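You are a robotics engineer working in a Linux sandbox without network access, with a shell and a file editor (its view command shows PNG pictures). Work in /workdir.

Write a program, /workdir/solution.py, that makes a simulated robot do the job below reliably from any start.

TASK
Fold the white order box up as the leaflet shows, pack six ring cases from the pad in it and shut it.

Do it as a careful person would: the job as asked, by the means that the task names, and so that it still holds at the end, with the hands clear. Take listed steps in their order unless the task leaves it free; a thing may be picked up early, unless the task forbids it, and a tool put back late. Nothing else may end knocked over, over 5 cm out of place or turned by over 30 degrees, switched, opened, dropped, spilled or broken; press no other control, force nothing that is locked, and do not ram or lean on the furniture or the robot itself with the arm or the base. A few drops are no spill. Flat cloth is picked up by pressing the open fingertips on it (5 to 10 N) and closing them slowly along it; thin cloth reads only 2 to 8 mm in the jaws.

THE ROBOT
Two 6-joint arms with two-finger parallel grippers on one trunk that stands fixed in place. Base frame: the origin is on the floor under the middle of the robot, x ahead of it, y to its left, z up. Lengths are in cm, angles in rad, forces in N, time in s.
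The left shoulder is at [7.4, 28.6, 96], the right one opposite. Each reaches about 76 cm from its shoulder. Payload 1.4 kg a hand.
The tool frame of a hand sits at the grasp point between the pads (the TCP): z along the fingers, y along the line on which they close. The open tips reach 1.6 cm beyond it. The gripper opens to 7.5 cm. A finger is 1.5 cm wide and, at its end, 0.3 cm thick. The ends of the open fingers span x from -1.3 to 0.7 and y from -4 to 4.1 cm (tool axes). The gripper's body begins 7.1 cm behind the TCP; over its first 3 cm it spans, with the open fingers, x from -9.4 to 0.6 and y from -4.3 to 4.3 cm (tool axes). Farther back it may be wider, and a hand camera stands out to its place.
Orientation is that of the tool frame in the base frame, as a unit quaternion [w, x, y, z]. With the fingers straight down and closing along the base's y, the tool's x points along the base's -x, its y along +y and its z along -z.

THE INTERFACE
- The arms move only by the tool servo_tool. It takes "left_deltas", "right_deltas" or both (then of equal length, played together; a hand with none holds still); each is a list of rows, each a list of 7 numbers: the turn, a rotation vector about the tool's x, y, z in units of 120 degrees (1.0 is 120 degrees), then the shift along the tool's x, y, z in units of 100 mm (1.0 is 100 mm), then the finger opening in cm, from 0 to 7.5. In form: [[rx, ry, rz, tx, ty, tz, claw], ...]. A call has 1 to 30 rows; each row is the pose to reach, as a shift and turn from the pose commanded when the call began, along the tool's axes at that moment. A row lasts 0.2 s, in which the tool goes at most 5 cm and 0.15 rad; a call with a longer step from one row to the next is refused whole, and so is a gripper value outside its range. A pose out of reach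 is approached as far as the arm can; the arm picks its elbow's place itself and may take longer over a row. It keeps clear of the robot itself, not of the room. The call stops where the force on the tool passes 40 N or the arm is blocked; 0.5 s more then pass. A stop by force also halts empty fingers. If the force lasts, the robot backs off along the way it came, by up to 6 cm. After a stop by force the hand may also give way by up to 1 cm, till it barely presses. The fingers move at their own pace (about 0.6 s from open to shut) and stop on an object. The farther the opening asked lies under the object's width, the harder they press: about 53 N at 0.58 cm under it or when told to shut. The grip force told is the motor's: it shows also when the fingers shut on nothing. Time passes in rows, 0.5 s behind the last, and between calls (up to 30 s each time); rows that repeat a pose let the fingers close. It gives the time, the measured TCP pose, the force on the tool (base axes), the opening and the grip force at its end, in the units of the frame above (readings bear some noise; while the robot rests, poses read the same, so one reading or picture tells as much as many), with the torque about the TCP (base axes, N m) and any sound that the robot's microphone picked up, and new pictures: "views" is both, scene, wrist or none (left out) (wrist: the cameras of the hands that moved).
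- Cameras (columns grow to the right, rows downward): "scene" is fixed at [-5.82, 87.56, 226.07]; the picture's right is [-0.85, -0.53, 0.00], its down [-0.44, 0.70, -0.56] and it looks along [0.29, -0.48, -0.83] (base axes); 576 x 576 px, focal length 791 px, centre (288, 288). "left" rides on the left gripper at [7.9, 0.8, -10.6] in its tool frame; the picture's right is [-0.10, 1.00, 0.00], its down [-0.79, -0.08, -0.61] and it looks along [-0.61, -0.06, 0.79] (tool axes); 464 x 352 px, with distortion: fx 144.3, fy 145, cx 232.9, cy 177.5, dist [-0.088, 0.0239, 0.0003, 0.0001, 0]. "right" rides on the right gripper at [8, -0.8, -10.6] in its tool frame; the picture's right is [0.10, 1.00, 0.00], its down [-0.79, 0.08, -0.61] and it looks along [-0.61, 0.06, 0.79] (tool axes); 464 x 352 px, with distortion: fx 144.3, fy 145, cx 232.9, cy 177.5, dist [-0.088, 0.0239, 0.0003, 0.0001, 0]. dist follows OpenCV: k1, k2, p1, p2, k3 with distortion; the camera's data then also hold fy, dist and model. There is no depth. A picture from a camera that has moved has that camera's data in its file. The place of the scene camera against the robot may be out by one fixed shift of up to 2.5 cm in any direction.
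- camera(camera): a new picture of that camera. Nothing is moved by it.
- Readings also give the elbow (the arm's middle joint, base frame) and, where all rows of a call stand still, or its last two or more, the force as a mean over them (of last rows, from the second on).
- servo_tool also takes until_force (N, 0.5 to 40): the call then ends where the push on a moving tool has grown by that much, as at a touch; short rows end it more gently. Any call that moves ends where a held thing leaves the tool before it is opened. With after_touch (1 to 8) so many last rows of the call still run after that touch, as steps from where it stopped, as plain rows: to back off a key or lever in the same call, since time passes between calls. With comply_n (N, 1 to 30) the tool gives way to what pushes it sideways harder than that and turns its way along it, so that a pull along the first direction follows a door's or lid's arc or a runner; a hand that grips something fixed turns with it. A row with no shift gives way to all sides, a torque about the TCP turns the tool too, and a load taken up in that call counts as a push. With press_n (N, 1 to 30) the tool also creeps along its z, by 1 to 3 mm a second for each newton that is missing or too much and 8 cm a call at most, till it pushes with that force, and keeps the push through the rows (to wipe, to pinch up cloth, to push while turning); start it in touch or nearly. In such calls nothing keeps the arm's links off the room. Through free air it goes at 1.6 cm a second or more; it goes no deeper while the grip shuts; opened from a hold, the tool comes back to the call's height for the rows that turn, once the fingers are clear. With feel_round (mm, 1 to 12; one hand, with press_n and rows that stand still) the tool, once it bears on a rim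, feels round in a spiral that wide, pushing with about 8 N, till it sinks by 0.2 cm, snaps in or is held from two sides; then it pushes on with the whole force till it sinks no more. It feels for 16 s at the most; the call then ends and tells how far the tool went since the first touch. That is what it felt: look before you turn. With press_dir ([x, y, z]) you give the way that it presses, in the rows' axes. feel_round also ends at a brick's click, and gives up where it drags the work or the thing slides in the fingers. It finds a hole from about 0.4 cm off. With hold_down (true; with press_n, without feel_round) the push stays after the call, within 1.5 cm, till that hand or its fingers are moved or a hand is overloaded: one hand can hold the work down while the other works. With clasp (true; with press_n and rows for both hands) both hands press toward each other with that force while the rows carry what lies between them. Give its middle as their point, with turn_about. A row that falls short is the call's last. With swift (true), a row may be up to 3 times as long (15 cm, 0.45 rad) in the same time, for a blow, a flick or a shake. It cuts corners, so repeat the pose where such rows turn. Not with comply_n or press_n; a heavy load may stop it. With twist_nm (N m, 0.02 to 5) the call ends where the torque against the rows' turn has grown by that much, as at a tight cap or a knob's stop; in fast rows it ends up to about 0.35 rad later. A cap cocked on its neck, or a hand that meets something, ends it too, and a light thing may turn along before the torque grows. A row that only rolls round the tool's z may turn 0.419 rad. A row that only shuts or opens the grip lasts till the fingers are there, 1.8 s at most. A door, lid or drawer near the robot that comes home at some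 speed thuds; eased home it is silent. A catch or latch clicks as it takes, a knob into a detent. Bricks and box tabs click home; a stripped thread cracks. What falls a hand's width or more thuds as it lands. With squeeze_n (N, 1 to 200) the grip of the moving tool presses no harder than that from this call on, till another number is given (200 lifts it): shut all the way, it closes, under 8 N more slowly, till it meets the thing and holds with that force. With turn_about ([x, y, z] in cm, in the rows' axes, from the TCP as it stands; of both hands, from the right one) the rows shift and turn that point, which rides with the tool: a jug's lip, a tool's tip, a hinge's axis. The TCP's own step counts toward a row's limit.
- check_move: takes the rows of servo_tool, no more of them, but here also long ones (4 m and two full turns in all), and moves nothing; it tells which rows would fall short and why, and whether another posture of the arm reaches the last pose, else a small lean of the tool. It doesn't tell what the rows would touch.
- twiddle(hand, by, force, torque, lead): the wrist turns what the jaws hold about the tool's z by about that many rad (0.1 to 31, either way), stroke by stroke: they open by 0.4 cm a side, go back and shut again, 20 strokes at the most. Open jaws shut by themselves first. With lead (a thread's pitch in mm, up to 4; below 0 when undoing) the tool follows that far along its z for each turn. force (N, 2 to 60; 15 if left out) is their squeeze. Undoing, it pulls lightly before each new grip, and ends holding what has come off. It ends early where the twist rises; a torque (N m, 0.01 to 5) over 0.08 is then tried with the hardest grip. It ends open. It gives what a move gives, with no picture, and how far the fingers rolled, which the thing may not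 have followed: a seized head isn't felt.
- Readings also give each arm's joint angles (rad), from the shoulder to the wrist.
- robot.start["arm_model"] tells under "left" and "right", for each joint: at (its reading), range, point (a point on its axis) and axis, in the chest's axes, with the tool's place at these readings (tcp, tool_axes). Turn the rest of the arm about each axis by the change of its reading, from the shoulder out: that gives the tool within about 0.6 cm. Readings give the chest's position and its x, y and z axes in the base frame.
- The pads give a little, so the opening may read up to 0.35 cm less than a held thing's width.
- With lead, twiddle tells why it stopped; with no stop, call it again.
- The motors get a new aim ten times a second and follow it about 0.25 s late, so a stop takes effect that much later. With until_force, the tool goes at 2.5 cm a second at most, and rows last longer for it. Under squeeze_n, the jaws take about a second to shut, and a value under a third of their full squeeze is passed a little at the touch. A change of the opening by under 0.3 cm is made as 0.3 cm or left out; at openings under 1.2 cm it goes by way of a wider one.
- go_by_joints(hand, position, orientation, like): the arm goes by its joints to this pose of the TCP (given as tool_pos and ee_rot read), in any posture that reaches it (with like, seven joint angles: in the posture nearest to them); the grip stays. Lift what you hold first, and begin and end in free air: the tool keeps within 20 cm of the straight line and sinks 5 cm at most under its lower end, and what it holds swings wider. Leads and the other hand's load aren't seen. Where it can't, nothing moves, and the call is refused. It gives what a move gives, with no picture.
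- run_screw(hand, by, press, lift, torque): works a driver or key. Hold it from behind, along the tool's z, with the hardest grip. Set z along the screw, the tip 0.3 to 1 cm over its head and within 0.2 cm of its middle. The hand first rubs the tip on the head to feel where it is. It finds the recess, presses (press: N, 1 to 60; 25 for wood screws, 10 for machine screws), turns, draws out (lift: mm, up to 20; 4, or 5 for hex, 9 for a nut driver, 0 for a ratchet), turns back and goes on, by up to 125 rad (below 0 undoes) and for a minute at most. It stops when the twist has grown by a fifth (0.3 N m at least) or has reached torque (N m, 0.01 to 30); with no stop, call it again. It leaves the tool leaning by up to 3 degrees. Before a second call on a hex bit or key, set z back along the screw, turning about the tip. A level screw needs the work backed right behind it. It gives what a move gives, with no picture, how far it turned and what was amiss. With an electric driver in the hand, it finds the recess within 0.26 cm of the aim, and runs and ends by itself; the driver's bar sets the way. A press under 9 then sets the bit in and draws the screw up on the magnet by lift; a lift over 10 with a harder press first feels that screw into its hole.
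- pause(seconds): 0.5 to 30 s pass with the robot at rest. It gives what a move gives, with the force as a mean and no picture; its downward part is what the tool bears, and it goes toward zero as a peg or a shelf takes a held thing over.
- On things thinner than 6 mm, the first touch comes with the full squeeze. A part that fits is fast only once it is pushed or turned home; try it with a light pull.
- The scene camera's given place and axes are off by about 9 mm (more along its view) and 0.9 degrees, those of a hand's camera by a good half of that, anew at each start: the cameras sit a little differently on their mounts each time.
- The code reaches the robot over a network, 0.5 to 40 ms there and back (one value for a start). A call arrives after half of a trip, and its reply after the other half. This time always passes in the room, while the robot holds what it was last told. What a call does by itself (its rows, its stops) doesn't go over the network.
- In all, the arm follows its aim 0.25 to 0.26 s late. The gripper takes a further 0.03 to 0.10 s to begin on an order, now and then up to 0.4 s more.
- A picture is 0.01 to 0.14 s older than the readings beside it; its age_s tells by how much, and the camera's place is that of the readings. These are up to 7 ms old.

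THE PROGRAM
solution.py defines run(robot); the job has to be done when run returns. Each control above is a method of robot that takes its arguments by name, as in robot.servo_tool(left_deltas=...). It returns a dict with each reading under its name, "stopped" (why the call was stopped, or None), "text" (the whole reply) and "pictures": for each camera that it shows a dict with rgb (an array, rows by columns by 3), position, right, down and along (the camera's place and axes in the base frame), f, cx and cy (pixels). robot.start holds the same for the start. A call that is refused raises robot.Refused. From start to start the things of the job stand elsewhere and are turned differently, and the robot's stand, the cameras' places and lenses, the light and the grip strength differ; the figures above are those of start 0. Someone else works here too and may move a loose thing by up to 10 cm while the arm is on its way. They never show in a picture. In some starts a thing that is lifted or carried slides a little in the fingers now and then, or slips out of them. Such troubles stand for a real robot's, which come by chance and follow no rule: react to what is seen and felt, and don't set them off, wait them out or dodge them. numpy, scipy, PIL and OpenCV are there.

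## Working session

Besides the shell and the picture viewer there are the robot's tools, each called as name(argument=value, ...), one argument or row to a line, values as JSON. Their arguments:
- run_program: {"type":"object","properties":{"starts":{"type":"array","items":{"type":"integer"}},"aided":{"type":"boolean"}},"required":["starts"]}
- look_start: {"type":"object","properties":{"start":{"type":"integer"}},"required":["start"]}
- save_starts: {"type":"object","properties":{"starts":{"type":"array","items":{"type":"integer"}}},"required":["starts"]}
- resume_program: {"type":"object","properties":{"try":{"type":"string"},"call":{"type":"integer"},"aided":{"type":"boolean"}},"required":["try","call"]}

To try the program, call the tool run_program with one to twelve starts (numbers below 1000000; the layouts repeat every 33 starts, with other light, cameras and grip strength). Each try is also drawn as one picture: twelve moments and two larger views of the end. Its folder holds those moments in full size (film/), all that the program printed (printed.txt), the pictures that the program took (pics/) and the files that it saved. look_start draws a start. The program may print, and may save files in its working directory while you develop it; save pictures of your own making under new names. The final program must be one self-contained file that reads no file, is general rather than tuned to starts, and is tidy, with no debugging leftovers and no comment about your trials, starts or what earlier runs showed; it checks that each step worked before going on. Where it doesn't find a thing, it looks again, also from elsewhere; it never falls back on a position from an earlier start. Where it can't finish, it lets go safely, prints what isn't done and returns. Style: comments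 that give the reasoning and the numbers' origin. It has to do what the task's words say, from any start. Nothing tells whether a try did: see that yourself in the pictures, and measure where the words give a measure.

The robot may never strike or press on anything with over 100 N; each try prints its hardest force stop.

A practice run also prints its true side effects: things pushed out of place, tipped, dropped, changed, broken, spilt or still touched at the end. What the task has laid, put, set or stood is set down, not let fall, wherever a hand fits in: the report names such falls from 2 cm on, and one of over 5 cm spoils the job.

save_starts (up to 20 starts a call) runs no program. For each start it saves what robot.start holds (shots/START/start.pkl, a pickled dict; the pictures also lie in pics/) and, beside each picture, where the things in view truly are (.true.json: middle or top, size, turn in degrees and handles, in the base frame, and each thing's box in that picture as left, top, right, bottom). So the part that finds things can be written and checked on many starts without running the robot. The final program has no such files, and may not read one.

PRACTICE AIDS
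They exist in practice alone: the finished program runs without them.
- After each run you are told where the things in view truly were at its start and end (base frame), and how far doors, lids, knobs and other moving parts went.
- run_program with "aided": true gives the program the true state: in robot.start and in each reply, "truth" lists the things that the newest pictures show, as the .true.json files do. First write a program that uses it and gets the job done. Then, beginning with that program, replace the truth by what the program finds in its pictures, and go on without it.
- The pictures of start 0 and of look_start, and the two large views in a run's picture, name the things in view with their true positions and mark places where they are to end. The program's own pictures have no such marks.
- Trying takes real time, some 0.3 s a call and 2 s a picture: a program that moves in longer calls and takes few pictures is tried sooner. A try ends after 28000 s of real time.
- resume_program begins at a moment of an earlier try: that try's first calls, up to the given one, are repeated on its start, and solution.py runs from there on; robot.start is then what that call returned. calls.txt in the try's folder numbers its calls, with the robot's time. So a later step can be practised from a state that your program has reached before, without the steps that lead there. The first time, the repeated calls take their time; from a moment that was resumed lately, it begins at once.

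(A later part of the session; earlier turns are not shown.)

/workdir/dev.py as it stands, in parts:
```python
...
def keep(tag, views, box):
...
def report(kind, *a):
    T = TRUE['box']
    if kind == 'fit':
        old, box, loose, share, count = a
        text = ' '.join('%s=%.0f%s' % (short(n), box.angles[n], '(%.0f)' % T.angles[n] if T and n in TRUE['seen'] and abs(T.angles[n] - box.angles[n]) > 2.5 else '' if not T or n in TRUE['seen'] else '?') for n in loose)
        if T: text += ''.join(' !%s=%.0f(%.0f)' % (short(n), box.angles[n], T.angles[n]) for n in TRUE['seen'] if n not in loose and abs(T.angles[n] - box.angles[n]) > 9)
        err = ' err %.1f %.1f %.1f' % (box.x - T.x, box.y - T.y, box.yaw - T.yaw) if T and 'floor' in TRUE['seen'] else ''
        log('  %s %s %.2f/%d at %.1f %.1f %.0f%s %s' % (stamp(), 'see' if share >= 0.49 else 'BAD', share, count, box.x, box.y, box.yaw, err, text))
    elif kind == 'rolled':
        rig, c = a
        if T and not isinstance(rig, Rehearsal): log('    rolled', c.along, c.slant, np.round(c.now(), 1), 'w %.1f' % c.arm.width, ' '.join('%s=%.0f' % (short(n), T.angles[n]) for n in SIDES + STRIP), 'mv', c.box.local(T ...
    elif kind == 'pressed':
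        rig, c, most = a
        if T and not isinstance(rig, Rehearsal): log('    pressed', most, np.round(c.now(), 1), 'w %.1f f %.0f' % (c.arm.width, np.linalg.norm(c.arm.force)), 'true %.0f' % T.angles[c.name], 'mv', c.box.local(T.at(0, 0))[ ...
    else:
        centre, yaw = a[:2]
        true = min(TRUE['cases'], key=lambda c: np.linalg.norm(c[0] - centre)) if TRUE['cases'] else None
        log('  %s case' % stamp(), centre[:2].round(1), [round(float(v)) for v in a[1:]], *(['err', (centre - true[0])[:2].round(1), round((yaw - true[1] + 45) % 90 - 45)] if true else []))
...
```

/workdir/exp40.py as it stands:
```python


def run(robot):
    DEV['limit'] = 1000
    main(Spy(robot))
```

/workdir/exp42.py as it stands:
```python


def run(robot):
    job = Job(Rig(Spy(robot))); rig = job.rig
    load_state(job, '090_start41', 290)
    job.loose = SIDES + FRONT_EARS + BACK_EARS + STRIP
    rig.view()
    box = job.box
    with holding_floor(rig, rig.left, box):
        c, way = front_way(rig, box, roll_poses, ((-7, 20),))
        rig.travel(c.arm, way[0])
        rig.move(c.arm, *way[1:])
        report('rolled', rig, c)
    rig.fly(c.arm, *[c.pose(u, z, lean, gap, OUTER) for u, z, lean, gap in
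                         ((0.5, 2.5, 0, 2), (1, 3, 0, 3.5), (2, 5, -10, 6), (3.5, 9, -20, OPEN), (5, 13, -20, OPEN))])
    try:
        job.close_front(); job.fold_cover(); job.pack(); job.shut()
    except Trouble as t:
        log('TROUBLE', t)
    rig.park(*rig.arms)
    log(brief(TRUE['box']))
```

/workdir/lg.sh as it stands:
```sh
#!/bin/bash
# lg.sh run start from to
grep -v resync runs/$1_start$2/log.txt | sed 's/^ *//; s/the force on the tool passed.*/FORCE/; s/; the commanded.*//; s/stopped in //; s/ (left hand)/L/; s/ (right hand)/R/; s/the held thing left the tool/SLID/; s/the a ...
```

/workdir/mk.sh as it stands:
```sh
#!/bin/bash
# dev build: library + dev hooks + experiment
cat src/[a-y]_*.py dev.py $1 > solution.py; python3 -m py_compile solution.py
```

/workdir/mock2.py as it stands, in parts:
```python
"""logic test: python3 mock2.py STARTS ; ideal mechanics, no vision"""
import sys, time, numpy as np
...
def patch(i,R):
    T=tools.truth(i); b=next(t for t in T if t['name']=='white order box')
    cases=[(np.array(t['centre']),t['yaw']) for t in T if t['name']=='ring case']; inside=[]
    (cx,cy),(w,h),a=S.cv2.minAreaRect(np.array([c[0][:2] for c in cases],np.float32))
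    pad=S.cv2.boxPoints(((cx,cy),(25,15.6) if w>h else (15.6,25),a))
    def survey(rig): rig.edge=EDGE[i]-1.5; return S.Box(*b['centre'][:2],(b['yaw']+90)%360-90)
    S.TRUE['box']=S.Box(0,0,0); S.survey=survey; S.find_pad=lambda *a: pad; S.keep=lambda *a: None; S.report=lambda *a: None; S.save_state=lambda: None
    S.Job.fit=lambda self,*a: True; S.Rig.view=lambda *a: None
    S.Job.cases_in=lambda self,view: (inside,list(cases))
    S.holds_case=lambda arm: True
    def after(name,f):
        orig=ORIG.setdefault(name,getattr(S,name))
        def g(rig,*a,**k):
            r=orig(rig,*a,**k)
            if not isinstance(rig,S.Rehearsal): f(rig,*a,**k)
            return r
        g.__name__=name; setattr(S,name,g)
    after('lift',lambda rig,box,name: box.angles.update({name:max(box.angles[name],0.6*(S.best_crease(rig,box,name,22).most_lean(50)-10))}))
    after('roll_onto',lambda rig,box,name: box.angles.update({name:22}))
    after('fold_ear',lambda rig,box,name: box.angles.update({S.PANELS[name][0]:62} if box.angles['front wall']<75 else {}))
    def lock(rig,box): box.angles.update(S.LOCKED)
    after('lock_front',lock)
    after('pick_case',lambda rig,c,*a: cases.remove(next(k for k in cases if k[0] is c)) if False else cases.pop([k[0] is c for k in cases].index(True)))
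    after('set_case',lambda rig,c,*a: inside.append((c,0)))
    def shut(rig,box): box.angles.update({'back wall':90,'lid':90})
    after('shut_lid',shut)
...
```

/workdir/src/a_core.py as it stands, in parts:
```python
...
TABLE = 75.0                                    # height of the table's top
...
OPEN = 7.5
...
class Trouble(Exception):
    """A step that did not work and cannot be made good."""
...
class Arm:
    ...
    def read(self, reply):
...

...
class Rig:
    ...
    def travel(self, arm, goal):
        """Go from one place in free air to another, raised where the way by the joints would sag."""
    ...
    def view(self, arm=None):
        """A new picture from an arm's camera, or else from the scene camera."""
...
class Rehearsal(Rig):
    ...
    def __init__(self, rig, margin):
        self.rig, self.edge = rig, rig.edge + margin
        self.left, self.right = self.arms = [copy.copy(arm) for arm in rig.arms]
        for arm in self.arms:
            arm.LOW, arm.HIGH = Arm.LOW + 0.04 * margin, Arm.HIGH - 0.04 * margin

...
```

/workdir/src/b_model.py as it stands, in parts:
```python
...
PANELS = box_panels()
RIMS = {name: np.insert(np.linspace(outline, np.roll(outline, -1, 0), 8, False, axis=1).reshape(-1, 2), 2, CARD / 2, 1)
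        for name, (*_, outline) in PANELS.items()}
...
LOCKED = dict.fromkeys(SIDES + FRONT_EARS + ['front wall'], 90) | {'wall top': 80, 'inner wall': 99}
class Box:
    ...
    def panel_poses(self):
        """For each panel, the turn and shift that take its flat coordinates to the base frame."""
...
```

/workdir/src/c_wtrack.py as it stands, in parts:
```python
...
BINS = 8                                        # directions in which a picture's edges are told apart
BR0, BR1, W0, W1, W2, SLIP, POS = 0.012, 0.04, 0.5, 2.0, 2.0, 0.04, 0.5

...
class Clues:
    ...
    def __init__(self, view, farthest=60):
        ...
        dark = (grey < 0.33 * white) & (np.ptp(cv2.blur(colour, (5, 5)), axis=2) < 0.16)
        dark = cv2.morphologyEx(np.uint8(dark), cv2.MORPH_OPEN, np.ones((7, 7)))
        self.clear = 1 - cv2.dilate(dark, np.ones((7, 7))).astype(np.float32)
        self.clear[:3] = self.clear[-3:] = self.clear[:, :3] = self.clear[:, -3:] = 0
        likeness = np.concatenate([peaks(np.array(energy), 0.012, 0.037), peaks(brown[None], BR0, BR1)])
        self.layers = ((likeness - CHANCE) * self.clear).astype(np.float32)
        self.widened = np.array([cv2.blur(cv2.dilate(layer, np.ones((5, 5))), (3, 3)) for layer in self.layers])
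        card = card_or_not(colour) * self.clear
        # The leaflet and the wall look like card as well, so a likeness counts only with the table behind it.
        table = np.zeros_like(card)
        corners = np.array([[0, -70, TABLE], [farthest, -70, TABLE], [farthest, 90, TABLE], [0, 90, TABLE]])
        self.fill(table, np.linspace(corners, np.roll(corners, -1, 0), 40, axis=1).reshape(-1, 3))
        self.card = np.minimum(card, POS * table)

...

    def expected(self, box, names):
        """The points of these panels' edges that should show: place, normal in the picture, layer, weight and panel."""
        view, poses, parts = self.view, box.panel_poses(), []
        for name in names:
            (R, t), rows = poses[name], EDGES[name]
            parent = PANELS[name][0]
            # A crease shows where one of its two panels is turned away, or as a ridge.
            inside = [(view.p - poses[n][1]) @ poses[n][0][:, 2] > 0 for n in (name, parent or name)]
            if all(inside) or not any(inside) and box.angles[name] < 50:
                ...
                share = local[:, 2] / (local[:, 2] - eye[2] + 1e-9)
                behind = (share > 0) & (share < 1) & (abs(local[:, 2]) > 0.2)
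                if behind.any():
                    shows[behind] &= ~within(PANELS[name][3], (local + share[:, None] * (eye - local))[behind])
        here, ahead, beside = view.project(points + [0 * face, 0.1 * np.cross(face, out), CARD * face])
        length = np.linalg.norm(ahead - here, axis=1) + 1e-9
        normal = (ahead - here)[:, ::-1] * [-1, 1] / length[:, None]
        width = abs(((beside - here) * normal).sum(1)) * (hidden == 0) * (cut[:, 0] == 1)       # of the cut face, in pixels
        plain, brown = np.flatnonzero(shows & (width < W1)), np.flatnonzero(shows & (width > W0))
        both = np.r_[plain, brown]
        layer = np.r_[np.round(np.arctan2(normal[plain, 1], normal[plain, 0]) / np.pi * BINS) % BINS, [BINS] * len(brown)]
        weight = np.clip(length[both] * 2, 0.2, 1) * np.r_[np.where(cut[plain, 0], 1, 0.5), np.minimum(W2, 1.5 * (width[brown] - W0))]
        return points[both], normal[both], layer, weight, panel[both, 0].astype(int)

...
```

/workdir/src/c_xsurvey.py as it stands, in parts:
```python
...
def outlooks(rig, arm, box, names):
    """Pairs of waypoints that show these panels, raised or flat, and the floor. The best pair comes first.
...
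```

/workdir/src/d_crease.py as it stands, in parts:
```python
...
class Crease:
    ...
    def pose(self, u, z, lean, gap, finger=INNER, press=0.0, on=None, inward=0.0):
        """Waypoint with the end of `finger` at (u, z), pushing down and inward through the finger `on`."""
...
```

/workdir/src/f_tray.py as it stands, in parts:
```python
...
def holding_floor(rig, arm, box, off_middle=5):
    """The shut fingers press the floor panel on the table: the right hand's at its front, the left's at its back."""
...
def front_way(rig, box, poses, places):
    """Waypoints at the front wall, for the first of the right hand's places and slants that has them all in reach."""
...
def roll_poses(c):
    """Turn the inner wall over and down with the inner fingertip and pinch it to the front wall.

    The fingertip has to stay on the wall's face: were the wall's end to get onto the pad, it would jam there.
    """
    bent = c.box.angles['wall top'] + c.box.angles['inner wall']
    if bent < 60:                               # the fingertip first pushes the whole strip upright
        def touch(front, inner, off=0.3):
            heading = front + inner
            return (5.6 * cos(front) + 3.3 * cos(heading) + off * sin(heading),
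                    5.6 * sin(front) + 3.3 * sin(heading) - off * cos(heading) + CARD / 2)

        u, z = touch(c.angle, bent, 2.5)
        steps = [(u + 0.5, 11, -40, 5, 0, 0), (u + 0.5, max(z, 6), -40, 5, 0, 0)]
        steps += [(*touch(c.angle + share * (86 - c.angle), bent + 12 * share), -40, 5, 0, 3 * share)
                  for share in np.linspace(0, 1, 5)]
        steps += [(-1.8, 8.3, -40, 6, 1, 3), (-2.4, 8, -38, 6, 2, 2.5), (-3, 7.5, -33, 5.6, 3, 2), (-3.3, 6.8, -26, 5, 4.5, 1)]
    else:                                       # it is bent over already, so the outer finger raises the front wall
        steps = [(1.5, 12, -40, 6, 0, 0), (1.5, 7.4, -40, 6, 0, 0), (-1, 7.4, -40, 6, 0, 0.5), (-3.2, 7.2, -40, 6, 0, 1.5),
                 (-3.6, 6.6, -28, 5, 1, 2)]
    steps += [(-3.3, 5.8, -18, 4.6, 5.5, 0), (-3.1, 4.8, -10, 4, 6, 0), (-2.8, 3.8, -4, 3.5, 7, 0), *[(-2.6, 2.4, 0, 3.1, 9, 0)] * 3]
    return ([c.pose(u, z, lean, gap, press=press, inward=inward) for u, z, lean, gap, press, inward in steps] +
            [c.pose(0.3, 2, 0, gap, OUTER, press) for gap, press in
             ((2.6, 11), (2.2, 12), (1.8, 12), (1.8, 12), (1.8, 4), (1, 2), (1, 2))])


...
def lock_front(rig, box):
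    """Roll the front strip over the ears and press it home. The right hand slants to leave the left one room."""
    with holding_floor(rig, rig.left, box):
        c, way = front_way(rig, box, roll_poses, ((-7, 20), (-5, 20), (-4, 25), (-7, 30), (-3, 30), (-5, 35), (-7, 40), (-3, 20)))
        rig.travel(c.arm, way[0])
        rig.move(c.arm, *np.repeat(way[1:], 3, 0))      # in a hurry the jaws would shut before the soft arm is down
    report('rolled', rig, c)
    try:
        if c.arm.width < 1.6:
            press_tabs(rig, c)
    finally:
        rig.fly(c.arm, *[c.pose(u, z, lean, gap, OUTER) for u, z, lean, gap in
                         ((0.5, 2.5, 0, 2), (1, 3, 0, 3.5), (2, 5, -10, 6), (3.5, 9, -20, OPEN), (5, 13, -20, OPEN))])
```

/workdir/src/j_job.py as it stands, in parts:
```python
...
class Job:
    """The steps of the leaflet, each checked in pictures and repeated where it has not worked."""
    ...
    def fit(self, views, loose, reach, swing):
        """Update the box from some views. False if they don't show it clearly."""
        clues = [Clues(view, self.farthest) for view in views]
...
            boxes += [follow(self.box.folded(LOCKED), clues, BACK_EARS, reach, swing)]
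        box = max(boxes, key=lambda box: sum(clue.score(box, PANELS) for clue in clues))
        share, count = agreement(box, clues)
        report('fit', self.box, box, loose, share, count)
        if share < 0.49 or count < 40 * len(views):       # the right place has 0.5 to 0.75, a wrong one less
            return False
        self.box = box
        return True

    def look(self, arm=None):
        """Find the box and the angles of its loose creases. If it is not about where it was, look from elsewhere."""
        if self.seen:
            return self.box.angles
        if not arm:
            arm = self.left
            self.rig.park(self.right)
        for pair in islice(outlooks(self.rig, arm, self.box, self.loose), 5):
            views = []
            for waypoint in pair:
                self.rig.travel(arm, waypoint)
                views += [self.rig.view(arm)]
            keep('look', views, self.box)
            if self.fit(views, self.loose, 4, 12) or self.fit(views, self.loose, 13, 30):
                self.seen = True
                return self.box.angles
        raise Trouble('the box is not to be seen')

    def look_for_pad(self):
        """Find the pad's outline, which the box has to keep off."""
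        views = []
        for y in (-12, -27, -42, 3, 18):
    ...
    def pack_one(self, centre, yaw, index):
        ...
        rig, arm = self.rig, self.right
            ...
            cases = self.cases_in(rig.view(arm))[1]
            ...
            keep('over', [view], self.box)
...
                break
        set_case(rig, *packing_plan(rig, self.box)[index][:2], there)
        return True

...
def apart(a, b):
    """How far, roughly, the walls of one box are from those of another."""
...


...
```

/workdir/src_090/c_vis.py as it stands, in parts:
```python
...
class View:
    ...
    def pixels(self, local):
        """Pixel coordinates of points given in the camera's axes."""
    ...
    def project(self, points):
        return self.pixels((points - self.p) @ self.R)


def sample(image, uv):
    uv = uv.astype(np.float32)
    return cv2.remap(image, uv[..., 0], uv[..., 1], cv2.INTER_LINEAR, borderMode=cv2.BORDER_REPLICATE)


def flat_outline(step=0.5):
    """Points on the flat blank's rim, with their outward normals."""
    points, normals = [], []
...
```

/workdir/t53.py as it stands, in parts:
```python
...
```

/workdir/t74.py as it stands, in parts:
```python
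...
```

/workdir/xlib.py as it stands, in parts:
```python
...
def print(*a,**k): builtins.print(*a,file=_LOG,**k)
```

```bash
cd /workdir; export OMP_NUM_THREADS=1 OPENBLAS_NUM_THREADS=1; cp src/c_wtrack.py tmp/c_wtrack_0.py; python3 - <<'E'
p='src/c_wtrack.py'; s=open(p).read()
def rep(a,b,n=1):
    global s
    assert s.count(a)>=1,a
    s=s.replace(a,b)
a=s.index("        # The leaflet and the wall look like"); b=s.index("    def expected(")
s=s[:a]+'''        # The leaflet, the wall and a patch of sun look like card too: a likeness counts where it is light, before the table.
        x, y = view.on_table()
        self.card = np.minimum(card, POS * np.clip((colour[..., 1] - B0) / B1, 0, 1) * (x < farthest) * (abs(y) < 80))

    def covered(self, box, names):
        """Which pixels these panels cover."""
        mask, poses = np.zeros(self.card.shape, np.uint8), box.panel_poses()
        for name in names:
            rim = self.view.project(RIMS[name] @ poses[name][0].T + poses[name][1])
            cv2.fillPoly(mask, [np.int32(np.clip(rim, -3000, 3000) * 8)], 1, shift=3)
        return mask

'''+s[b:]
rep("BR0, BR1, W0,","B0, B1, F0, F1 = -0.4, 0.15, 3, 1.4\nBR0, BR1, W0,")
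rep("""        plain, brown = np.flatnonzero""","""        width *= np.clip(F0 * (sight * out).sum(1) - F1, 0, 1)        # its brown fades when it is seen aslant
        plain, brown = np.flatnonzero""")
open(p,'w').write(s)
p='src/c_vis.py'; s=open(p).read()
rep("""        return self.pixels((points - self.p) @ self.R)
""","""        return self.pixels((points - self.p) @ self.R)

    def on_table(self):
        \"\"\"For each pixel of a hand's camera, the x and y at which its ray meets the table's plane.\"\"\"
        d, (height, width) = self.data, self.rgb.shape[:2]
        lens = np.array([[d['f'], 0, d['cx']], [0, d['fy'], d['cy']], [0, 0, 1]])
        xy = cv2.undistortPoints(np.mgrid[2.0:width:4, 2.0:height:4].T.reshape(-1, 1, 2), lens, np.array(d['dist']))
        rays = cv2.resize(np.insert(xy.reshape(height // 4, -1, 2), 2, 1, 2), (width, height)) @ self.R.T
        return np.moveaxis(self.p + rays * (self.p[2] - TABLE) / np.maximum(-rays[..., 2:], 1e-3), 2, 0)[:2]
""")
open(p,'w').write(s)
E
R="$(ls -d runs/0[89][07]*/kept.pkl | cut -d/ -f2) 093_start41"; echo $R | wc -w
python3 t74.py 093_start41 7t; for o in "B0=-9 F1=-9" "B0=-0.4 F1=-9" "B0=-0.4" "B0=-0.55"; do echo $o; python3 t63.py $R $o OFF=3 -v; done
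```

```text
15
7t est ls=81 rs=86 lfe=89 rfe=90 lbe=95 rbe=86 fw=47 wt=5 iw=75 |true ls=82 rs=86 lfe=89 rfe=90 lbe=95 rbe=86 fw=51 wt=9 iw=65 [0.2 0.  0.1] score 820 true 813 [  0.63 547.44]
B0=-9 F1=-9
104 share [0.12 0.43 0.65] spill [0.   0.01 0.04] time [1.1 6.6] pos [0.28 0.56 5.16]
fw 13 -1.2/3.3/0 | iw 56 1.4/3.5/0 | bw 6 -2.8/4.1/0 | l 4 4.2/5.5/0 | lf 10 -0.2/2.1/0 | ls 81 0.2/3.4/7 | lfe 45 0.4/4.3/3 | lbe 45 0.1/1.3/1 | llw 8 0.8/5.4/0 | rs 79 0.8/2.5/1 | rfe 46 0.5/3.2/0 | rbe 32 0.2/3.5/0 | rlw 8 0.6/2.4/0 | 
87t39 23 0.65 0.3 0.001 {lfe: (86, 0)}
87t39 27 0.68 0.2 0.001 {ls: (31, 18)}
87t39 31 0.66 0.2 0.001 {ls: (29, 17)}
87t39 35 0.68 0.3 0.001 {ls: (26, 17)}
87t52 11 0.65 0.2 0.001 {lfe: (-9, -2)}
90t33 7 0.37 3.3 0.042 {ls: (91, 71)}
90t39 3 0.69 0.2 0.001 {ls: (33, 10)}
90t44 3 0.73 0.6 0.001 {lbe: (-12, 0)}
90t46 3 0.12 5.2 0.035 {ls: (9, 0), rs: (88, 0)}
93t41 7 0.53 0.1 0.008 {ls: (1, 82), lfe: (-27, 89)}
B0=-0.4 F1=-9
104 share [0.12 0.4  0.65] spill [0.   0.01 0.04] time [1.1 5.3] pos [0.27 0.57 5.16]
fw 13 -2.7/3.3/0 | iw 56 1.2/3.5/0 | bw 6 -3.5/4.3/0 | l 4 5.3/5.8/0 | lf 10 -0.4/2.5/0 | ls 81 0.2/2.5/6 | lfe 45 0.4/2.0/1 | lbe 45 0.1/1.2/1 | llw 8 3.2/4.8/0 | rs 79 0.8/2.6/2 | rfe 46 0.5/4.7/2 | rbe 32 0.3/3.1/0 | rlw 8 1.0/2.4/0 | 
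87t39 19 0.67 0.3 0.003 {rfe: (6, -3)}
87t39 23 0.66 0.3 0.002 {lfe: (78, 0)}
87t39 27 0.68 0.2 0.001 {ls: (31, 18)}
87t39 31 0.67 0.2 0.001 {ls: (30, 17)}
87t39 35 0.68 0.3 0.001 {ls: (26, 17)}
87t46 19 0.65 0.0 0.003 {rs: (20, 71)}
90t33 7 0.37 3.3 0.043 {ls: (91, 71)}
90t39 3 0.69 0.2 0.001 {ls: (33, 10)}
90t39 23 0.61 0.2 0.001 {rfe: (95, 86)}
90t44 3 0.73 0.6 0.001 {lbe: (-12, 0)}
90t46 3 0.12 5.2 0.035 {ls: (9, 0), rs: (88, 0)}
B0=-0.4
104 share [0.26 0.42 0.68] spill [0.   0.01 0.04] time [1.1 6. ] pos [0.28 0.58 6.04]
fw 13 -1.5/3.7/0 | iw 56 1.3/3.4/0 | bw 6 -3.1/4.1/0 | l 4 3.9/5.8/0 | lf 10 -0.2/3.0/0 | ls 81 0.2/3.3/6 | lfe 45 0.2/2.2/2 | lbe 45 0.2/1.6/1 | llw 8 1.8/4.4/0 | rs 79 0.8/2.5/1 | rfe 46 0.6/4.4/1 | rbe 32 0.2/3.9/0 | rlw 8 0.6/2.5/0 | 
87t39 19 0.70 0.3 0.003 {rfe: (6, -3)}
87t39 23 0.67 0.3 0.001 {lfe: (82, 0)}
87t39 27 0.68 0.2 0.001 {ls: (31, 18)}
87t39 31 0.69 0.2 0.001 {ls: (30, 17)}
87t39 35 0.69 0.3 0.001 {ls: (27, 17)}
90t33 7 0.39 3.3 0.043 {ls: (90, 71)}
90t39 3 0.72 0.2 0.001 {ls: (33, 10)}
90t39 23 0.62 0.6 0.000 {lfe: (96, 88)}
90t44 3 0.73 0.6 0.001 {lbe: (-12, 0)}
90t46 3 0.26 6.0 0.036 {ls: (99, 0), rs: (79, 0)}
B0=-0.55
104 share [0.26 0.46 0.68] spill [0.   0.01 0.04] time [1.2 5.3] pos [0.29 0.56 6.04]
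fw 13 -1.6/4.9/0 | iw 56 1.3/3.8/1 | bw 6 -2.7/4.1/0 | l 4 4.1/5.3/0 | lf 10 -0.3/2.2/0 | ls 81 0.3/2.8/6 | lfe 45 0.2/1.7/2 | lbe 45 0.2/1.4/1 | llw 8 0.4/5.4/1 | rs 79 0.7/2.5/1 | rfe 46 0.6/5.0/2 | rbe 32 0.4/4.0/0 | rlw 8 0.6/2.4/0 | 
87t39 19 0.70 0.3 0.003 {rfe: (6, -3)}
87t39 23 0.67 0.3 0.001 {lfe: (82, 0)}
87t39 27 0.68 0.2 0.001 {ls: (31, 18)}
87t39 31 0.68 0.2 0.001 {ls: (30, 17)}
87t39 35 0.69 0.3 0.001 {ls: (27, 17)}
87t52 11 0.67 0.2 0.001 {lfe: (-9, -2)}
90t33 7 0.39 3.3 0.043 {ls: (90, 71)}
90t39 3 0.72 0.2 0.001 {ls: (36, 10)}
90t39 23 0.60 0.3 0.002 {rfe: (97, 86)}
90t41 43 0.64 0.8 0.005 {llw: (14, 22)}
90t44 3 0.73 0.6 0.001 {lbe: (-12, 0)}
90t46 3 0.26 6.0 0.036 {ls: (99, 0), rs: (79, 0)}
93t41 7 0.61 0.3 0.000 {iw: (82, 75)}
```

```bash
cd /workdir; export OMP_NUM_THREADS=1 OPENBLAS_NUM_THREADS=1; python3 - <<'E'
p='src/f_tray.py'; s=open(p).read()
def rep(a,b,n=1):
    global s
    assert s.count(a)>=1,a
    s=s.replace(a,b)
a=s.index("        steps += [(-1.8, 8.3, -40, 6, 1, 3)"); b=s.index("    return ([c.pose(u, z, lean, gap, press=press")
s=s[:a]+'''        steps += [(-1.8, 8.3, -40, 6, 1, 3), (-2.4, 8, -38, 6, 2, 2.5), (-3, 7.5, -33, 5.6, 3, 2), (-3.3, 6.8, -26, 5, 4.5, 1),
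                  (-3.3, 5.8, -18, 4.6, 5.5, 0), (-3.1, 4.8, -10, 4, 6, 0), (-2.8, 3.8, -4, 3.5, 7, 0)]
    else:                                       # it is bent over already, so the outer finger raises the front wall
        steps = [(u, z, -40, gap, 0, inward) for u, z, gap, inward in
                 ((-1.1, 13.3, OPEN, 0), (-1.1, 8.4, OPEN, 0), (-3.3, 8.5, OPEN, 2), (-5.4, 8.7, OPEN, 4), (-5.4, 9.2, OPEN, 4),
                  (-4.4, 8.3, 6.1, 4), (-3.3, 7.4, 4.7, 4))]
        steps += [(-3.3, 6.6, -33, 4.3, 2, 3), (-3.3, 5.8, -22, 3.9, 4, 3), (-3.1, 4.8, -10, 3.5, 6, 2), (-2.8, 3.8, -4, 3.2, 7, 1)]
    steps += [(-2.6, 2.4, 0, 3.1, 9, 0)] * 3
'''+s[b:]
rep("if bent < 60: ","if bent < 62: ")
open(p,'w').write(s)
p='src/j_job.py'; s=open(p).read()
rep('''"""Update the box from some views. False if they don't show it clearly."""''','''"""The box as some views show it, or None if they don't show it clearly."""''')
rep("""        if share < 0.49 or count < 40 * len(views):       # the right place has 0.5 to 0.75, a wrong one less
            return False
        self.box = box
        return True
""","""        return box if share > 0.5 and count > 40 * len(views) else None       # the right place has 0.55 to 0.75
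""")
a=s.index("        for pair in islice("); b=s.index("        raise Trouble('the box is not to be seen')")
s=s[:a]+'''        views = []
        for pair in islice(outlooks(self.rig, arm, self.box, self.loose), 6):
            views = views[-2:]
            for waypoint in pair:
                self.rig.travel(arm, waypoint)
                views += [self.rig.view(arm)]
            keep('look', views, self.box)
            box = self.fit(views, self.loose, 4, 12) or self.fit(views[-2:], self.loose, 13, 30)
            # An angle far from the expected one is believed only after a second pair of pictures.
            if box and (len(views) > 2 or all(abs(box.angles[name] - self.box.angles[name]) < 48 for name in PANELS)):
                self.box, self.seen = box, True
                return box.angles
'''+s[b:]
rep("""            if self.fit([view], [], reach, swing) and apart(self.box, before) < 1.5:
                break
""","""            box = self.fit([view], [], reach, swing)
            self.box = box or before
            if box and apart(box, before) < 1.5:
                break
""")
open(p,'w').write(s)
p='mock2.py'; s=open(p).read()
rep("S.Job.fit=lambda self,*a: True","S.Job.fit=lambda self,*a: self.box")
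open(p,'w').write(s)
p='dev.py'; s=open(p).read()
rep("share >= 0.49","share > 0.5")
open(p,'w').write(s)
E
sed -i 's/< 48 for name in PANELS/< 35 for name in PANELS/' src/j_job.py
python3 - <<'E'
p='/workdir/src/f_tray.py'; s=open(p).read()
a="""(5, 13, -20, OPEN))])
"""
assert a in s
s=s.replace(a,a+"""    box.angles |= LOCKED if rig.clicks > clicks else {'front wall': 52, 'wall top': 20, 'inner wall': 72}
""")
s=s.replace("""room.\"\"\"
    with holding_floor(rig, rig.left, box):
        c, way = front_way(rig, box, roll_poses""","""room.\"\"\"
    clicks = rig.clicks
    with holding_floor(rig, rig.left, box):
        c, way = front_way(rig, box, roll_poses""")
open(p,'w').write(s)
p='/workdir/src/a_core.py'; s=open(p).read()
s=s.replace("self.rig, self.edge = rig, rig.edge + margin","self.rig, self.edge, self.clicks = rig, rig.edge + margin, rig.clicks")
open(p,'w').write(s)
E
grep -n "def fit" -A 12 src/j_job.py
```

```text
19:    def fit(self, views, loose, reach, swing):
20-        """The box as some views show it, or None if they don't show it clearly."""
21-        clues = [Clues(view, self.farthest) for view in views]
22-        boxes = [follow(self.box, clues, loose, reach, swing)]
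23-        if 'front wall' in loose and self.rig.clicks:
24-            boxes += [follow(self.box.folded(LOCKED), clues, BACK_EARS, reach, swing)]
25-        box = max(boxes, key=lambda box: sum(clue.score(box, PANELS) for clue in clues))
26-        share, count = agreement(box, clues)
27-        report('fit', self.box, box, loose, share, count)
28-        return box if share > 0.5 and count > 40 * len(views) else None       # the right place has 0.55 to 0.75
29-
30-    def look(self, arm=None):
31-        """Find the box and the angles of its loose creases. If it is not about where it was, look from elsewhere."""
```

```bash
cd /workdir; export OMP_NUM_THREADS=1 OPENBLAS_NUM_THREADS=1; ./mk.sh exp40.py; python3 mock2.py 8; sed -i 's/^        job.close_front(); job.fold_cover/        DEV["limit"] = 1300; job.close_front(); job.fold_cover/' exp42.py; python3 - <<'E'
s=open('/workdir/exp42.py').read()
s=s.replace("    try:\n","    box.angles |= {'front wall': 52, 'wall top': 20, 'inner wall': 72}\n    try:\n")
s=s.replace("def run(robot):","""def once(f, n):
    def g(rig, *a, **k):
        if not isinstance(rig, Rehearsal):
            g.n += 1
            if g.n > n: raise Trouble('dev: too many ' + f.__name__)
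        return f(rig, *a, **k)
    g.n = 0; g.__name__ = f.__name__
    return g
lock_front = once(lock_front, 2); start_lid = once(start_lid, 2); raise_back = once(raise_back, 2); shut_lid = once(shut_lid, 2)


def run(robot):""")
open('/workdir/exp42.py','w').write(s)
E
./mk.sh exp42.py
```

```text
8 e 20 cpu 19 t 655 checks 129 cannot 1 41 14 0|41 14 0|40 11 -8|41 4 0
```

resume_program(
  try="090_start41",
  call=290,
  aided=true,
)

```text
start 41: the program ran to its end; ended at 1304 s after 569 calls; force stops 4, the hardest at 50 N; side effects: none; picture: runs/094_start41/film.png
truly, at the start (base frame, cm): white order box middle [38.3, 5.5, 75.1], turned -14.0 degrees; ring case middle [41.7, -37.8, 76.9], turned 42.0 degrees; white order box inside top [38.3, 5.6, 75.3], turned -14.0 degrees; ring case middle [37.2, -19.6, 76.9], turned 43.0 degrees; ring case middle [42.5, -26.2, 76.9], turned 40.0 degrees; ring case middle [47.9, -32.8, 76.9], turned 35.0 degrees; ring case middle [31.0, -24.6, 76.9], turned 36.0 degrees; ring case middle [36.3, -31.2, 76.9], turned 44.0 degrees; white order box left front ear middle [23.4, -1.9, 75.1], turned to -0.0 degrees (shut 90.0, open 0.0); white order box front wall middle [35.7, -4.9, 75.1], turned to -0.0 degrees (shut 90.0, open 0.0); pink mould half middle [32.5, -50.0, 75.8], turned -84.0 degrees; white order box wall top middle [35.0, -7.6, 75.1], turned to 0.0 degrees (shut 90.0, open 0.0); white order box left side middle [26.0, 8.5, 75.1], turned to 0.0 degrees (shut 90.0, open 0.0); white order box inner wall middle [34.4, -10.2, 75.1], turned to 0.0 degrees (shut 90.0, open 0.0); pad middle [39.4, -28.7, 75.3], turned 39.0 degrees; yellow mould half middle [45.5, -50.0, 75.8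], turned -95.0 degrees
truly, at the end (base frame, cm): white order box middle [39.1, 6.2, 75.1], turned -1.0 degrees; ring case middle [44.3, 9.4, 76.6], turned 0.0 degrees; white order box inside top [39.1, 6.3, 75.3], turned -1.0 degrees; ring case middle [39.2, 9.3, 76.6], turned -1.0 degrees; ring case middle [33.7, 9.4, 76.6], turned 0.0 degrees; ring case middle [44.4, 3.3, 76.6], turned -1.0 degrees; ring case middle [39.1, 3.2, 76.6], turned 1.0 degrees; ring case middle [33.6, 3.3, 76.6], turned 0.0 degrees; white order box lid flap middle [39.2, 13.9, 95.4], turned to 35.8 degrees (shut 90.0, open 0.0); pink mould half middle [32.5, -50.0, 75.8], turned -84.0 degrees; white order box lid middle [39.2, 16.4, 86.4], turned to 49.8 degrees (shut 90.0, open 0.0); white order box left lid wing middle [29.6, 14.7, 86.4], turned to 92.8 degrees (shut 90.0, open 0.0); pad middle [39.4, -28.7, 75.3], turned 39.0 degrees; perforated flask middle [45.6, 57.0, 82.5], turned -89.0 degrees; yellow mould half middle [45.5, -50.0, 75.8], turned -95.0 degrees; white order box left back ear middle [31.8, 14.1, 77.6], turned to 89.4 degrees (shut 90.0, open 0.0)
truly, parts that move: white order box left front ear turns from 90 (shut) to 0 (open) degrees: -0 at the start, -0 to 90.1 on the way, 89.6 at the end; white order box front wall turns from 90 (shut) to 0 (open) degrees: -0 at the start, -0 to 90.6 on the way, 89.5 at the end; white order box wall top turns from 90 (shut) to 0 (open) degrees: 0 at the start, 0 to 80.4 on the way, 78.3 at the end; white order box left side turns from 90 (shut) to 0 (open) degrees: 0 at the start, 0 to 90.2 on the way, 89.9 at the end; white order box inner wall turns from 90 (shut) to 0 (open) degrees: 0 at the start, 0 to 123.2 on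 the way, 100.7 at the end; white order box right front ear turns from 90 (shut) to 0 (open) degrees: 89.6 at the start, 89.3 to 90 on the way, 89.6 at the end; white order box right side turns from 90 (shut) to 0 (open) degrees: 85.8 at the start, 85.4 to 89.1 on the way, 89 at the end; white order box left back ear turns from 90 (shut) to 0 (open) degrees: 95.4 at the start, 89.4 to 95.4 on the way, 89.4 at the end
```

```bash
cd /workdir; ./lg.sh 094 41 1 120 170
```

```text
rolled -7 20 [-1.8  4.4 -2.1] w 1.9 ls=84 rs=86 fw=90 wt=18 iw=117 mv [-0.2 -0.2] left [-1.3  5.4 -0.2]
#313/491s see 0.62/512 at 42.7 13.0 3 err 0.2 -0.0 0.3 ls=81 rs=86? lfe=87 rfe=91 lbe=95 rbe=86? fw=49 wt=2(10) iw=75(66)
#313/491s stand left side
#324/508s see 0.63/514 at 42.9 13.0 4 err 0.2 0.0 0.0 ls=82 rs=86 lfe=88 rfe=90? lbe=95 rbe=86 fw=48? wt=1(10) iw=77(66)
#324/508s lock_front
STOP row 16R: SLID
STOP row 8R: SLID
STOP row 13R: SLID
STOP row 4R: SLID
rolled -7 20 [-0.8  1.  -0.1] w 1.0 ls=88 rs=85 fw=90 wt=58 iw=120 mv [-0.4 -0.3] left [-1.2  5.  10. ]
#340/541s press_tabs
SOUND #344/546s heard: click, click
rolled -7 20 [-0.7  1.  -0.1] w 0.9 ls=89 rs=89 fw=90 wt=80 iw=100 mv [-0.4 -0.3] left [ 3.  -7.5  4.4]
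#357/562s see 0.59/435 at 42.6 12.7 5 err 0.1 0.0 0.6 ls=90 rs=90? lfe=90 rfe=90 lbe=94 rbe=86? fw=90 wt=80 iw=99
#368/573s see 0.63/595 at 42.4 12.9 4 err -0.1 0.2 0.2 lbe=95 rbe=86? llw=6? rlw=-0? lf=1?
#368/573s lift lid flap
#381/590s see 0.63/590 at 42.4 12.6 4 err -0.1 0.2 0.1 lbe=96 rbe=86? llw=-1? rlw=-0? lf=20?
#381/590s stand lid flap
#393/608s see 0.61/575 at 42.2 13.0 4 err -0.1 0.2 -0.3 lbe=95 rbe=86? llw=3? rlw=-1? lf=45?
#393/608s roll_onto left lid wing
cannot roll_onto the left lid wing is out of reach
place 42.18 12.97 3.66 -> 41.0 11 8
#406/618s see 0.61/544 at 42.2 13.1 4 err -0.1 0.3 -0.3 lbe=95 rbe=85 llw=2 rlw=-0? lf=41(44)
#406/618s carry
#419/638s see 0.60/546 at 41.1 10.9 8 err 0.1 0.1 0.4 lbe=95 rbe=86? llw=3? rlw=0? lf=44?
#422/642s roll_onto left lid wing
STOP row 16L: SLID
#440/668s see 0.60/560 at 41.5 10.9 9 err 0.1 0.1 0.1 lbe=95 rbe=86 llw=26 rlw=-0? lf=52
#440/668s roll_onto right lid wing
STOP row 16L: SLID
#455/692s see 0.61/577 at 41.0 11.0 8 err 0.0 0.1 0.2 lbe=94? rbe=85 llw=27? rlw=25? lf=52?
#455/692s overbend left lid wing
cannot overbend the left lid wing is out of reach
place 41.02 11.0 8.17 -> 39.5 11 0
#466/702s see 0.60/573 at 41.0 11.0 8 err 0.0 0.1 0.2 lbe=94 rbe=85? llw=27? rlw=25? lf=53?
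#466/702s carry
#479/722s see 0.61/619 at 39.5 11.5 1 err 0.1 0.2 0.2 lbe=94 rbe=85? llw=27? rlw=25? lf=53?
place 39.52 11.47 1.25 -> 39.5 11 0
#482/726s carry
#496/746s see 0.62/614 at 39.7 11.2 1 err 0.2 0.1 0.1 lbe=94 rbe=86? llw=26? rlw=24? lf=52?
#499/750s overbend left lid wing
STOP row 4L: FORCE
pressed 54 [-3.1  1.1 49.5] w 0.5 f 15 true 151 mv [ 0.7 -0.3]
STOP row 3L: FORCE
#515/774s see 0.61/608 at 36.2 10.5 -10 err 0.1 0.1 0.1 lbe=93? rbe=85 llw=93? rlw=21? lf=49?
#515/774s overbend right lid wing
pressed 54 [-3.8 -0.3 52.7] w 0.8 f 15 true 162 mv [0.1 0.1]
#531/808s see 0.62/700 at 36.6 10.7 -10 err 0.1 0.0 0.5 lbe=94 rbe=85 llw=94 rlw=93(90) lf=50
WINGS DONE
place 36.63 10.74 -9.51 -> 41.0 4 0
#539/811s carry
#552/832s BAD 0.46/615 at 41.1 4.1 0 err 0.4 0.2 0.5 lbe=94 rbe=85 llw=93 rlw=94(90) lf=51
#552/832s BAD 0.47/615 at 41.1 4.1 0 err 0.4 0.2 0.5 lbe=94 rbe=85 llw=93 rlw=94(90) lf=51
#560/844s see 0.58/1235 at 41.0 4.1 0 err 0.3 0.2 0.4 lbe=94 rbe=85 llw=93 rlw=93(90) lf=51
#568/848s start_lid
STOP row 16R: FORCE
#593/884s BAD 0.42/613 at 41.0 4.0 1 err 0.3 0.2 0.5 lbe=94 rbe=85 bw=6 l=-2 lf=57
#593/884s BAD 0.48/612 at 41.0 4.0 1 err 0.3 0.2 0.5 lbe=93 rbe=85 bw=6 l=-2 lf=56
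#601/898s see 0.59/1239 at 41.0 4.0 1 err 0.3 0.2 0.6 lbe=94 rbe=85 bw=6 l=-2 lf=57
#601/898s start_lid
STOP row 14R: FORCE
#627/938s BAD 0.46/622 at 41.0 3.8 0 err 0.3 0.1 0.5 lbe=93 rbe=85 bw=8 l=-1 lf=57
#627/938s BAD 0.46/622 at 41.0 3.8 0 err 0.3 0.1 0.5 lbe=93 rbe=85 bw=8 l=-1 lf=58
#635/952s see 0.59/1249 at 40.9 3.9 1 err 0.2 0.2 0.5 lbe=94 rbe=85 bw=9 l=-2 lf=58
#635/952s raise_back
#654/980s BAD 0.41/563 at 41.1 3.8 0 err 0.4 0.2 0.3 lbe=95? rbe=85? bw=38? l=4 lf=53(57)
#654/980s BAD 0.41/563 at 41.1 3.8 0 err 0.4 0.2 0.3 lbe=95? rbe=85? bw=38? l=4 lf=53(57)
#662/995s BAD 0.45/1170 at 41.0 3.8 0 err 0.3 0.2 0.2 lbe=94? rbe=85? bw=37? l=4 lf=50(57)
#662/995s BAD 0.49/605 at 41.0 3.8 0 err 0.3 0.2 0.2 lbe=93? rbe=85? bw=37? l=5 lf=47(57)
#671/1016s see 0.51/1163 at 41.0 3.8 0 err 0.3 0.2 0.2 lbe=93 rbe=85? bw=37 l=5 lf=48(57)
#678/1033s case [ 31.2 -24.5] [-54, 36, 20, 20] err [0.2 0.1] 0
#678/1033s pick_case
#685/1042s see 0.51/164 at 41.1 3.6 1 err 0.4 -0.0 0.7 
#685/1042s set_case
#694/1053s case [ 36.4 -31.5] [44, 44, 20, 20] err [ 0.1 -0.3] 0
#694/1053s pick_case
#700/1062s BAD 0.44/270 at 40.9 3.7 0 err 0.2 0.1 0.3 
#703/1064s see 0.59/268 at 40.9 3.7 0 err 0.2 0.1 0.2 
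#703/1064s set_case
#712/1074s case [ 37.3 -19.6] [43, 43, 20, 20] err [0.1 0. ] 0
#712/1074s pick_case
#719/1083s see 0.62/266 at 40.9 3.8 0 err 0.2 0.2 0.4 
#719/1083s set_case
#728/1093s case [ 42.7 -26.3] [41, 41, 20, 20] err [ 0.2 -0.1] 1
#728/1093s pick_case
#735/1103s BAD 0.32/175 at 40.8 3.5 1 err 0.1 -0.1 0.6 
#738/1105s BAD 0.40/171 at 41.2 4.1 -0 err 0.5 0.5 -0.1 
#741/1107s BAD 0.31/183 at 40.1 3.4 -1 err -0.6 -0.2 -1.4 
#741/1107s set_case
#751/1118s case [ 41.7 -38.2] [42, 42, 20, 20] err [ 0.  -0.4] 0
#751/1118s pick_case
#757/1127s see 0.50/258 at 40.9 3.7 0 err 0.2 -0.0 0.3 
#757/1127s set_case
#766/1136s case [ 48.1 -33.3] [36, 36, 20, 20] err [ 0.2 -0.5] 1
#766/1136s pick_case
#773/1147s see 0.56/240 at 40.9 3.8 0 err 0.2 0.1 0.5 
#773/1147s set_case
#783/1155s see 0.55/632 at 41.0 3.6 1 err 0.3 -0.1 0.5 bw=36? l=5 lf=53(57)
count [[5.3, 3.4], [-5.4, 3.3], [0.2, -2.7], [0.2, 3.2], [5.4, -2.6], [-5.5, -2.5]]
#793/1167s shut_lid
#820/1201s BAD 0.46/597 at 39.4 6.3 -1 err 0.3 0.1 -0.2 bw=49? l=49 lf=41(36)
#820/1201s BAD 0.41/594 at 39.4 6.3 -1 err 0.3 0.1 -0.2 bw=49? l=49 lf=41(36)
#829/1218s BAD 0.41/1193 at 39.4 6.3 -1 err 0.3 0.1 -0.0 bw=51? l=48? lf=39(36)
#829/1218s BAD 0.25/135 at 19.0 6.5 -5 err -20.1 0.3 -4.0 bw=94? l=94? lf=74(36)
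#837/1240s BAD 0.45/1196 at 39.5 6.3 -1 err 0.4 0.1 -0.1 bw=52? l=48? lf=38
#837/1240s BAD 0.21/398 at 39.0 25.1 9 err -0.1 18.9 10.2 bw=100? l=35? lf=-0(36)
#846/1262s BAD 0.44/1182 at 39.4 6.1 -1 err 0.3 -0.1 -0.0 bw=50? l=48 lf=38
#846/1262s BAD 0.36/595 at 39.4 6.2 -1 err 0.3 0.0 0.1 bw=49? l=49 lf=37
#855/1285s BAD 0.39/1162 at 39.4 6.2 -1 err 0.3 -0.0 0.0 bw=49? l=49? lf=37
#855/1285s BAD 0.18/276 at 27.8 6.4 -0 err -11.3 0.2 0.6 bw=90? l=87? lf=90(36)
TROUBLE dev time limit
fw=90 wt=78 iw=101 bw=86 l=50 lf=36 ls=90 lfe=90 lbe=89 llw=93 rs=89 rfe=90 rbe=87 rlw=90
```

```bash
cd /workdir; export OMP_NUM_THREADS=1 OPENBLAS_NUM_THREADS=1; python3 - <<'E'
import pickle
with open('/workdir/runs/094_start41/kept.pkl','rb') as f:
    i=0
    while True:
        try: k=pickle.load(f)
        except EOFError: break
        print(i,k[0],len(k[1]),k[6],end=' | '); i+=1
E
python3 t74.py 094_start41 15w 21c 35c
```

```text
0 look 2 #313/491s | 1 look 2 #324/508s | 2 look 2 #357/562s | 3 look 2 #368/573s | 4 look 2 #381/590s | 5 look 2 #393/608s | 6 look 2 #406/618s | 7 look 2 #419/638s | 8 look 2 #440/668s | 9 look 2 #455/692s | 10 look 2 #466/702s | 11 look 2 #479/722s | 12 look 2 #496/746s | 13 look 2 #515/774s | 14 look 2 #531/808s | 15 look 2 #552/832s | 16 look 4 #560/844s | 17 look 2 #593/884s | 18 look 4 #601/898s | 19 look 2 #627/938s | 20 look 4 #635/952s | 21 look 2 #654/980s | 22 look 4 #662/995s | 23 look 4 #671/1016s | 24 over 1 #685/1042s | 25 over 1 #700/1062s | 26 over 1 #703/1064s | 27 over 1 #719/1083s | 28 over 1 #735/1103s | 29 over 1 #738/1105s | 30 over 1 #741/1107s | 31 over 1 #757/1127s | 32 over 1 #773/1147s | 33 look 2 #783/1155s | 34 count 2 #791/1163s | 35 look 2 #820/1201s | 36 look 4 #829/1218s | 37 look 4 #837/1240s | 38 look 4 #846/1262s | 39 look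 4 #855/1285s | 15w est lbe=94 rbe=85 llw=93 rlw=94 lf=51 |true lbe=94 rbe=85 llw=93 rlw=90 lf=51 [0.4 0.2 0.5] score 863 true 876 [  0.46 615.59]
21c est lbe=95 rbe=85 bw=38 l=4 lf=53 |true lbe=94 rbe=85 bw=91 l=3 lf=57 [0.4 0.2 0.3] score 766 true 561 [  0.41 563.91]
35c est lbe=88 rbe=83 bw=50 l=48 lf=41 |true lbe=90 rbe=87 bw=86 l=50 lf=36 [ 0.3  0.2 -0.1] score 76 true -82 [  0.49 595.24]
```

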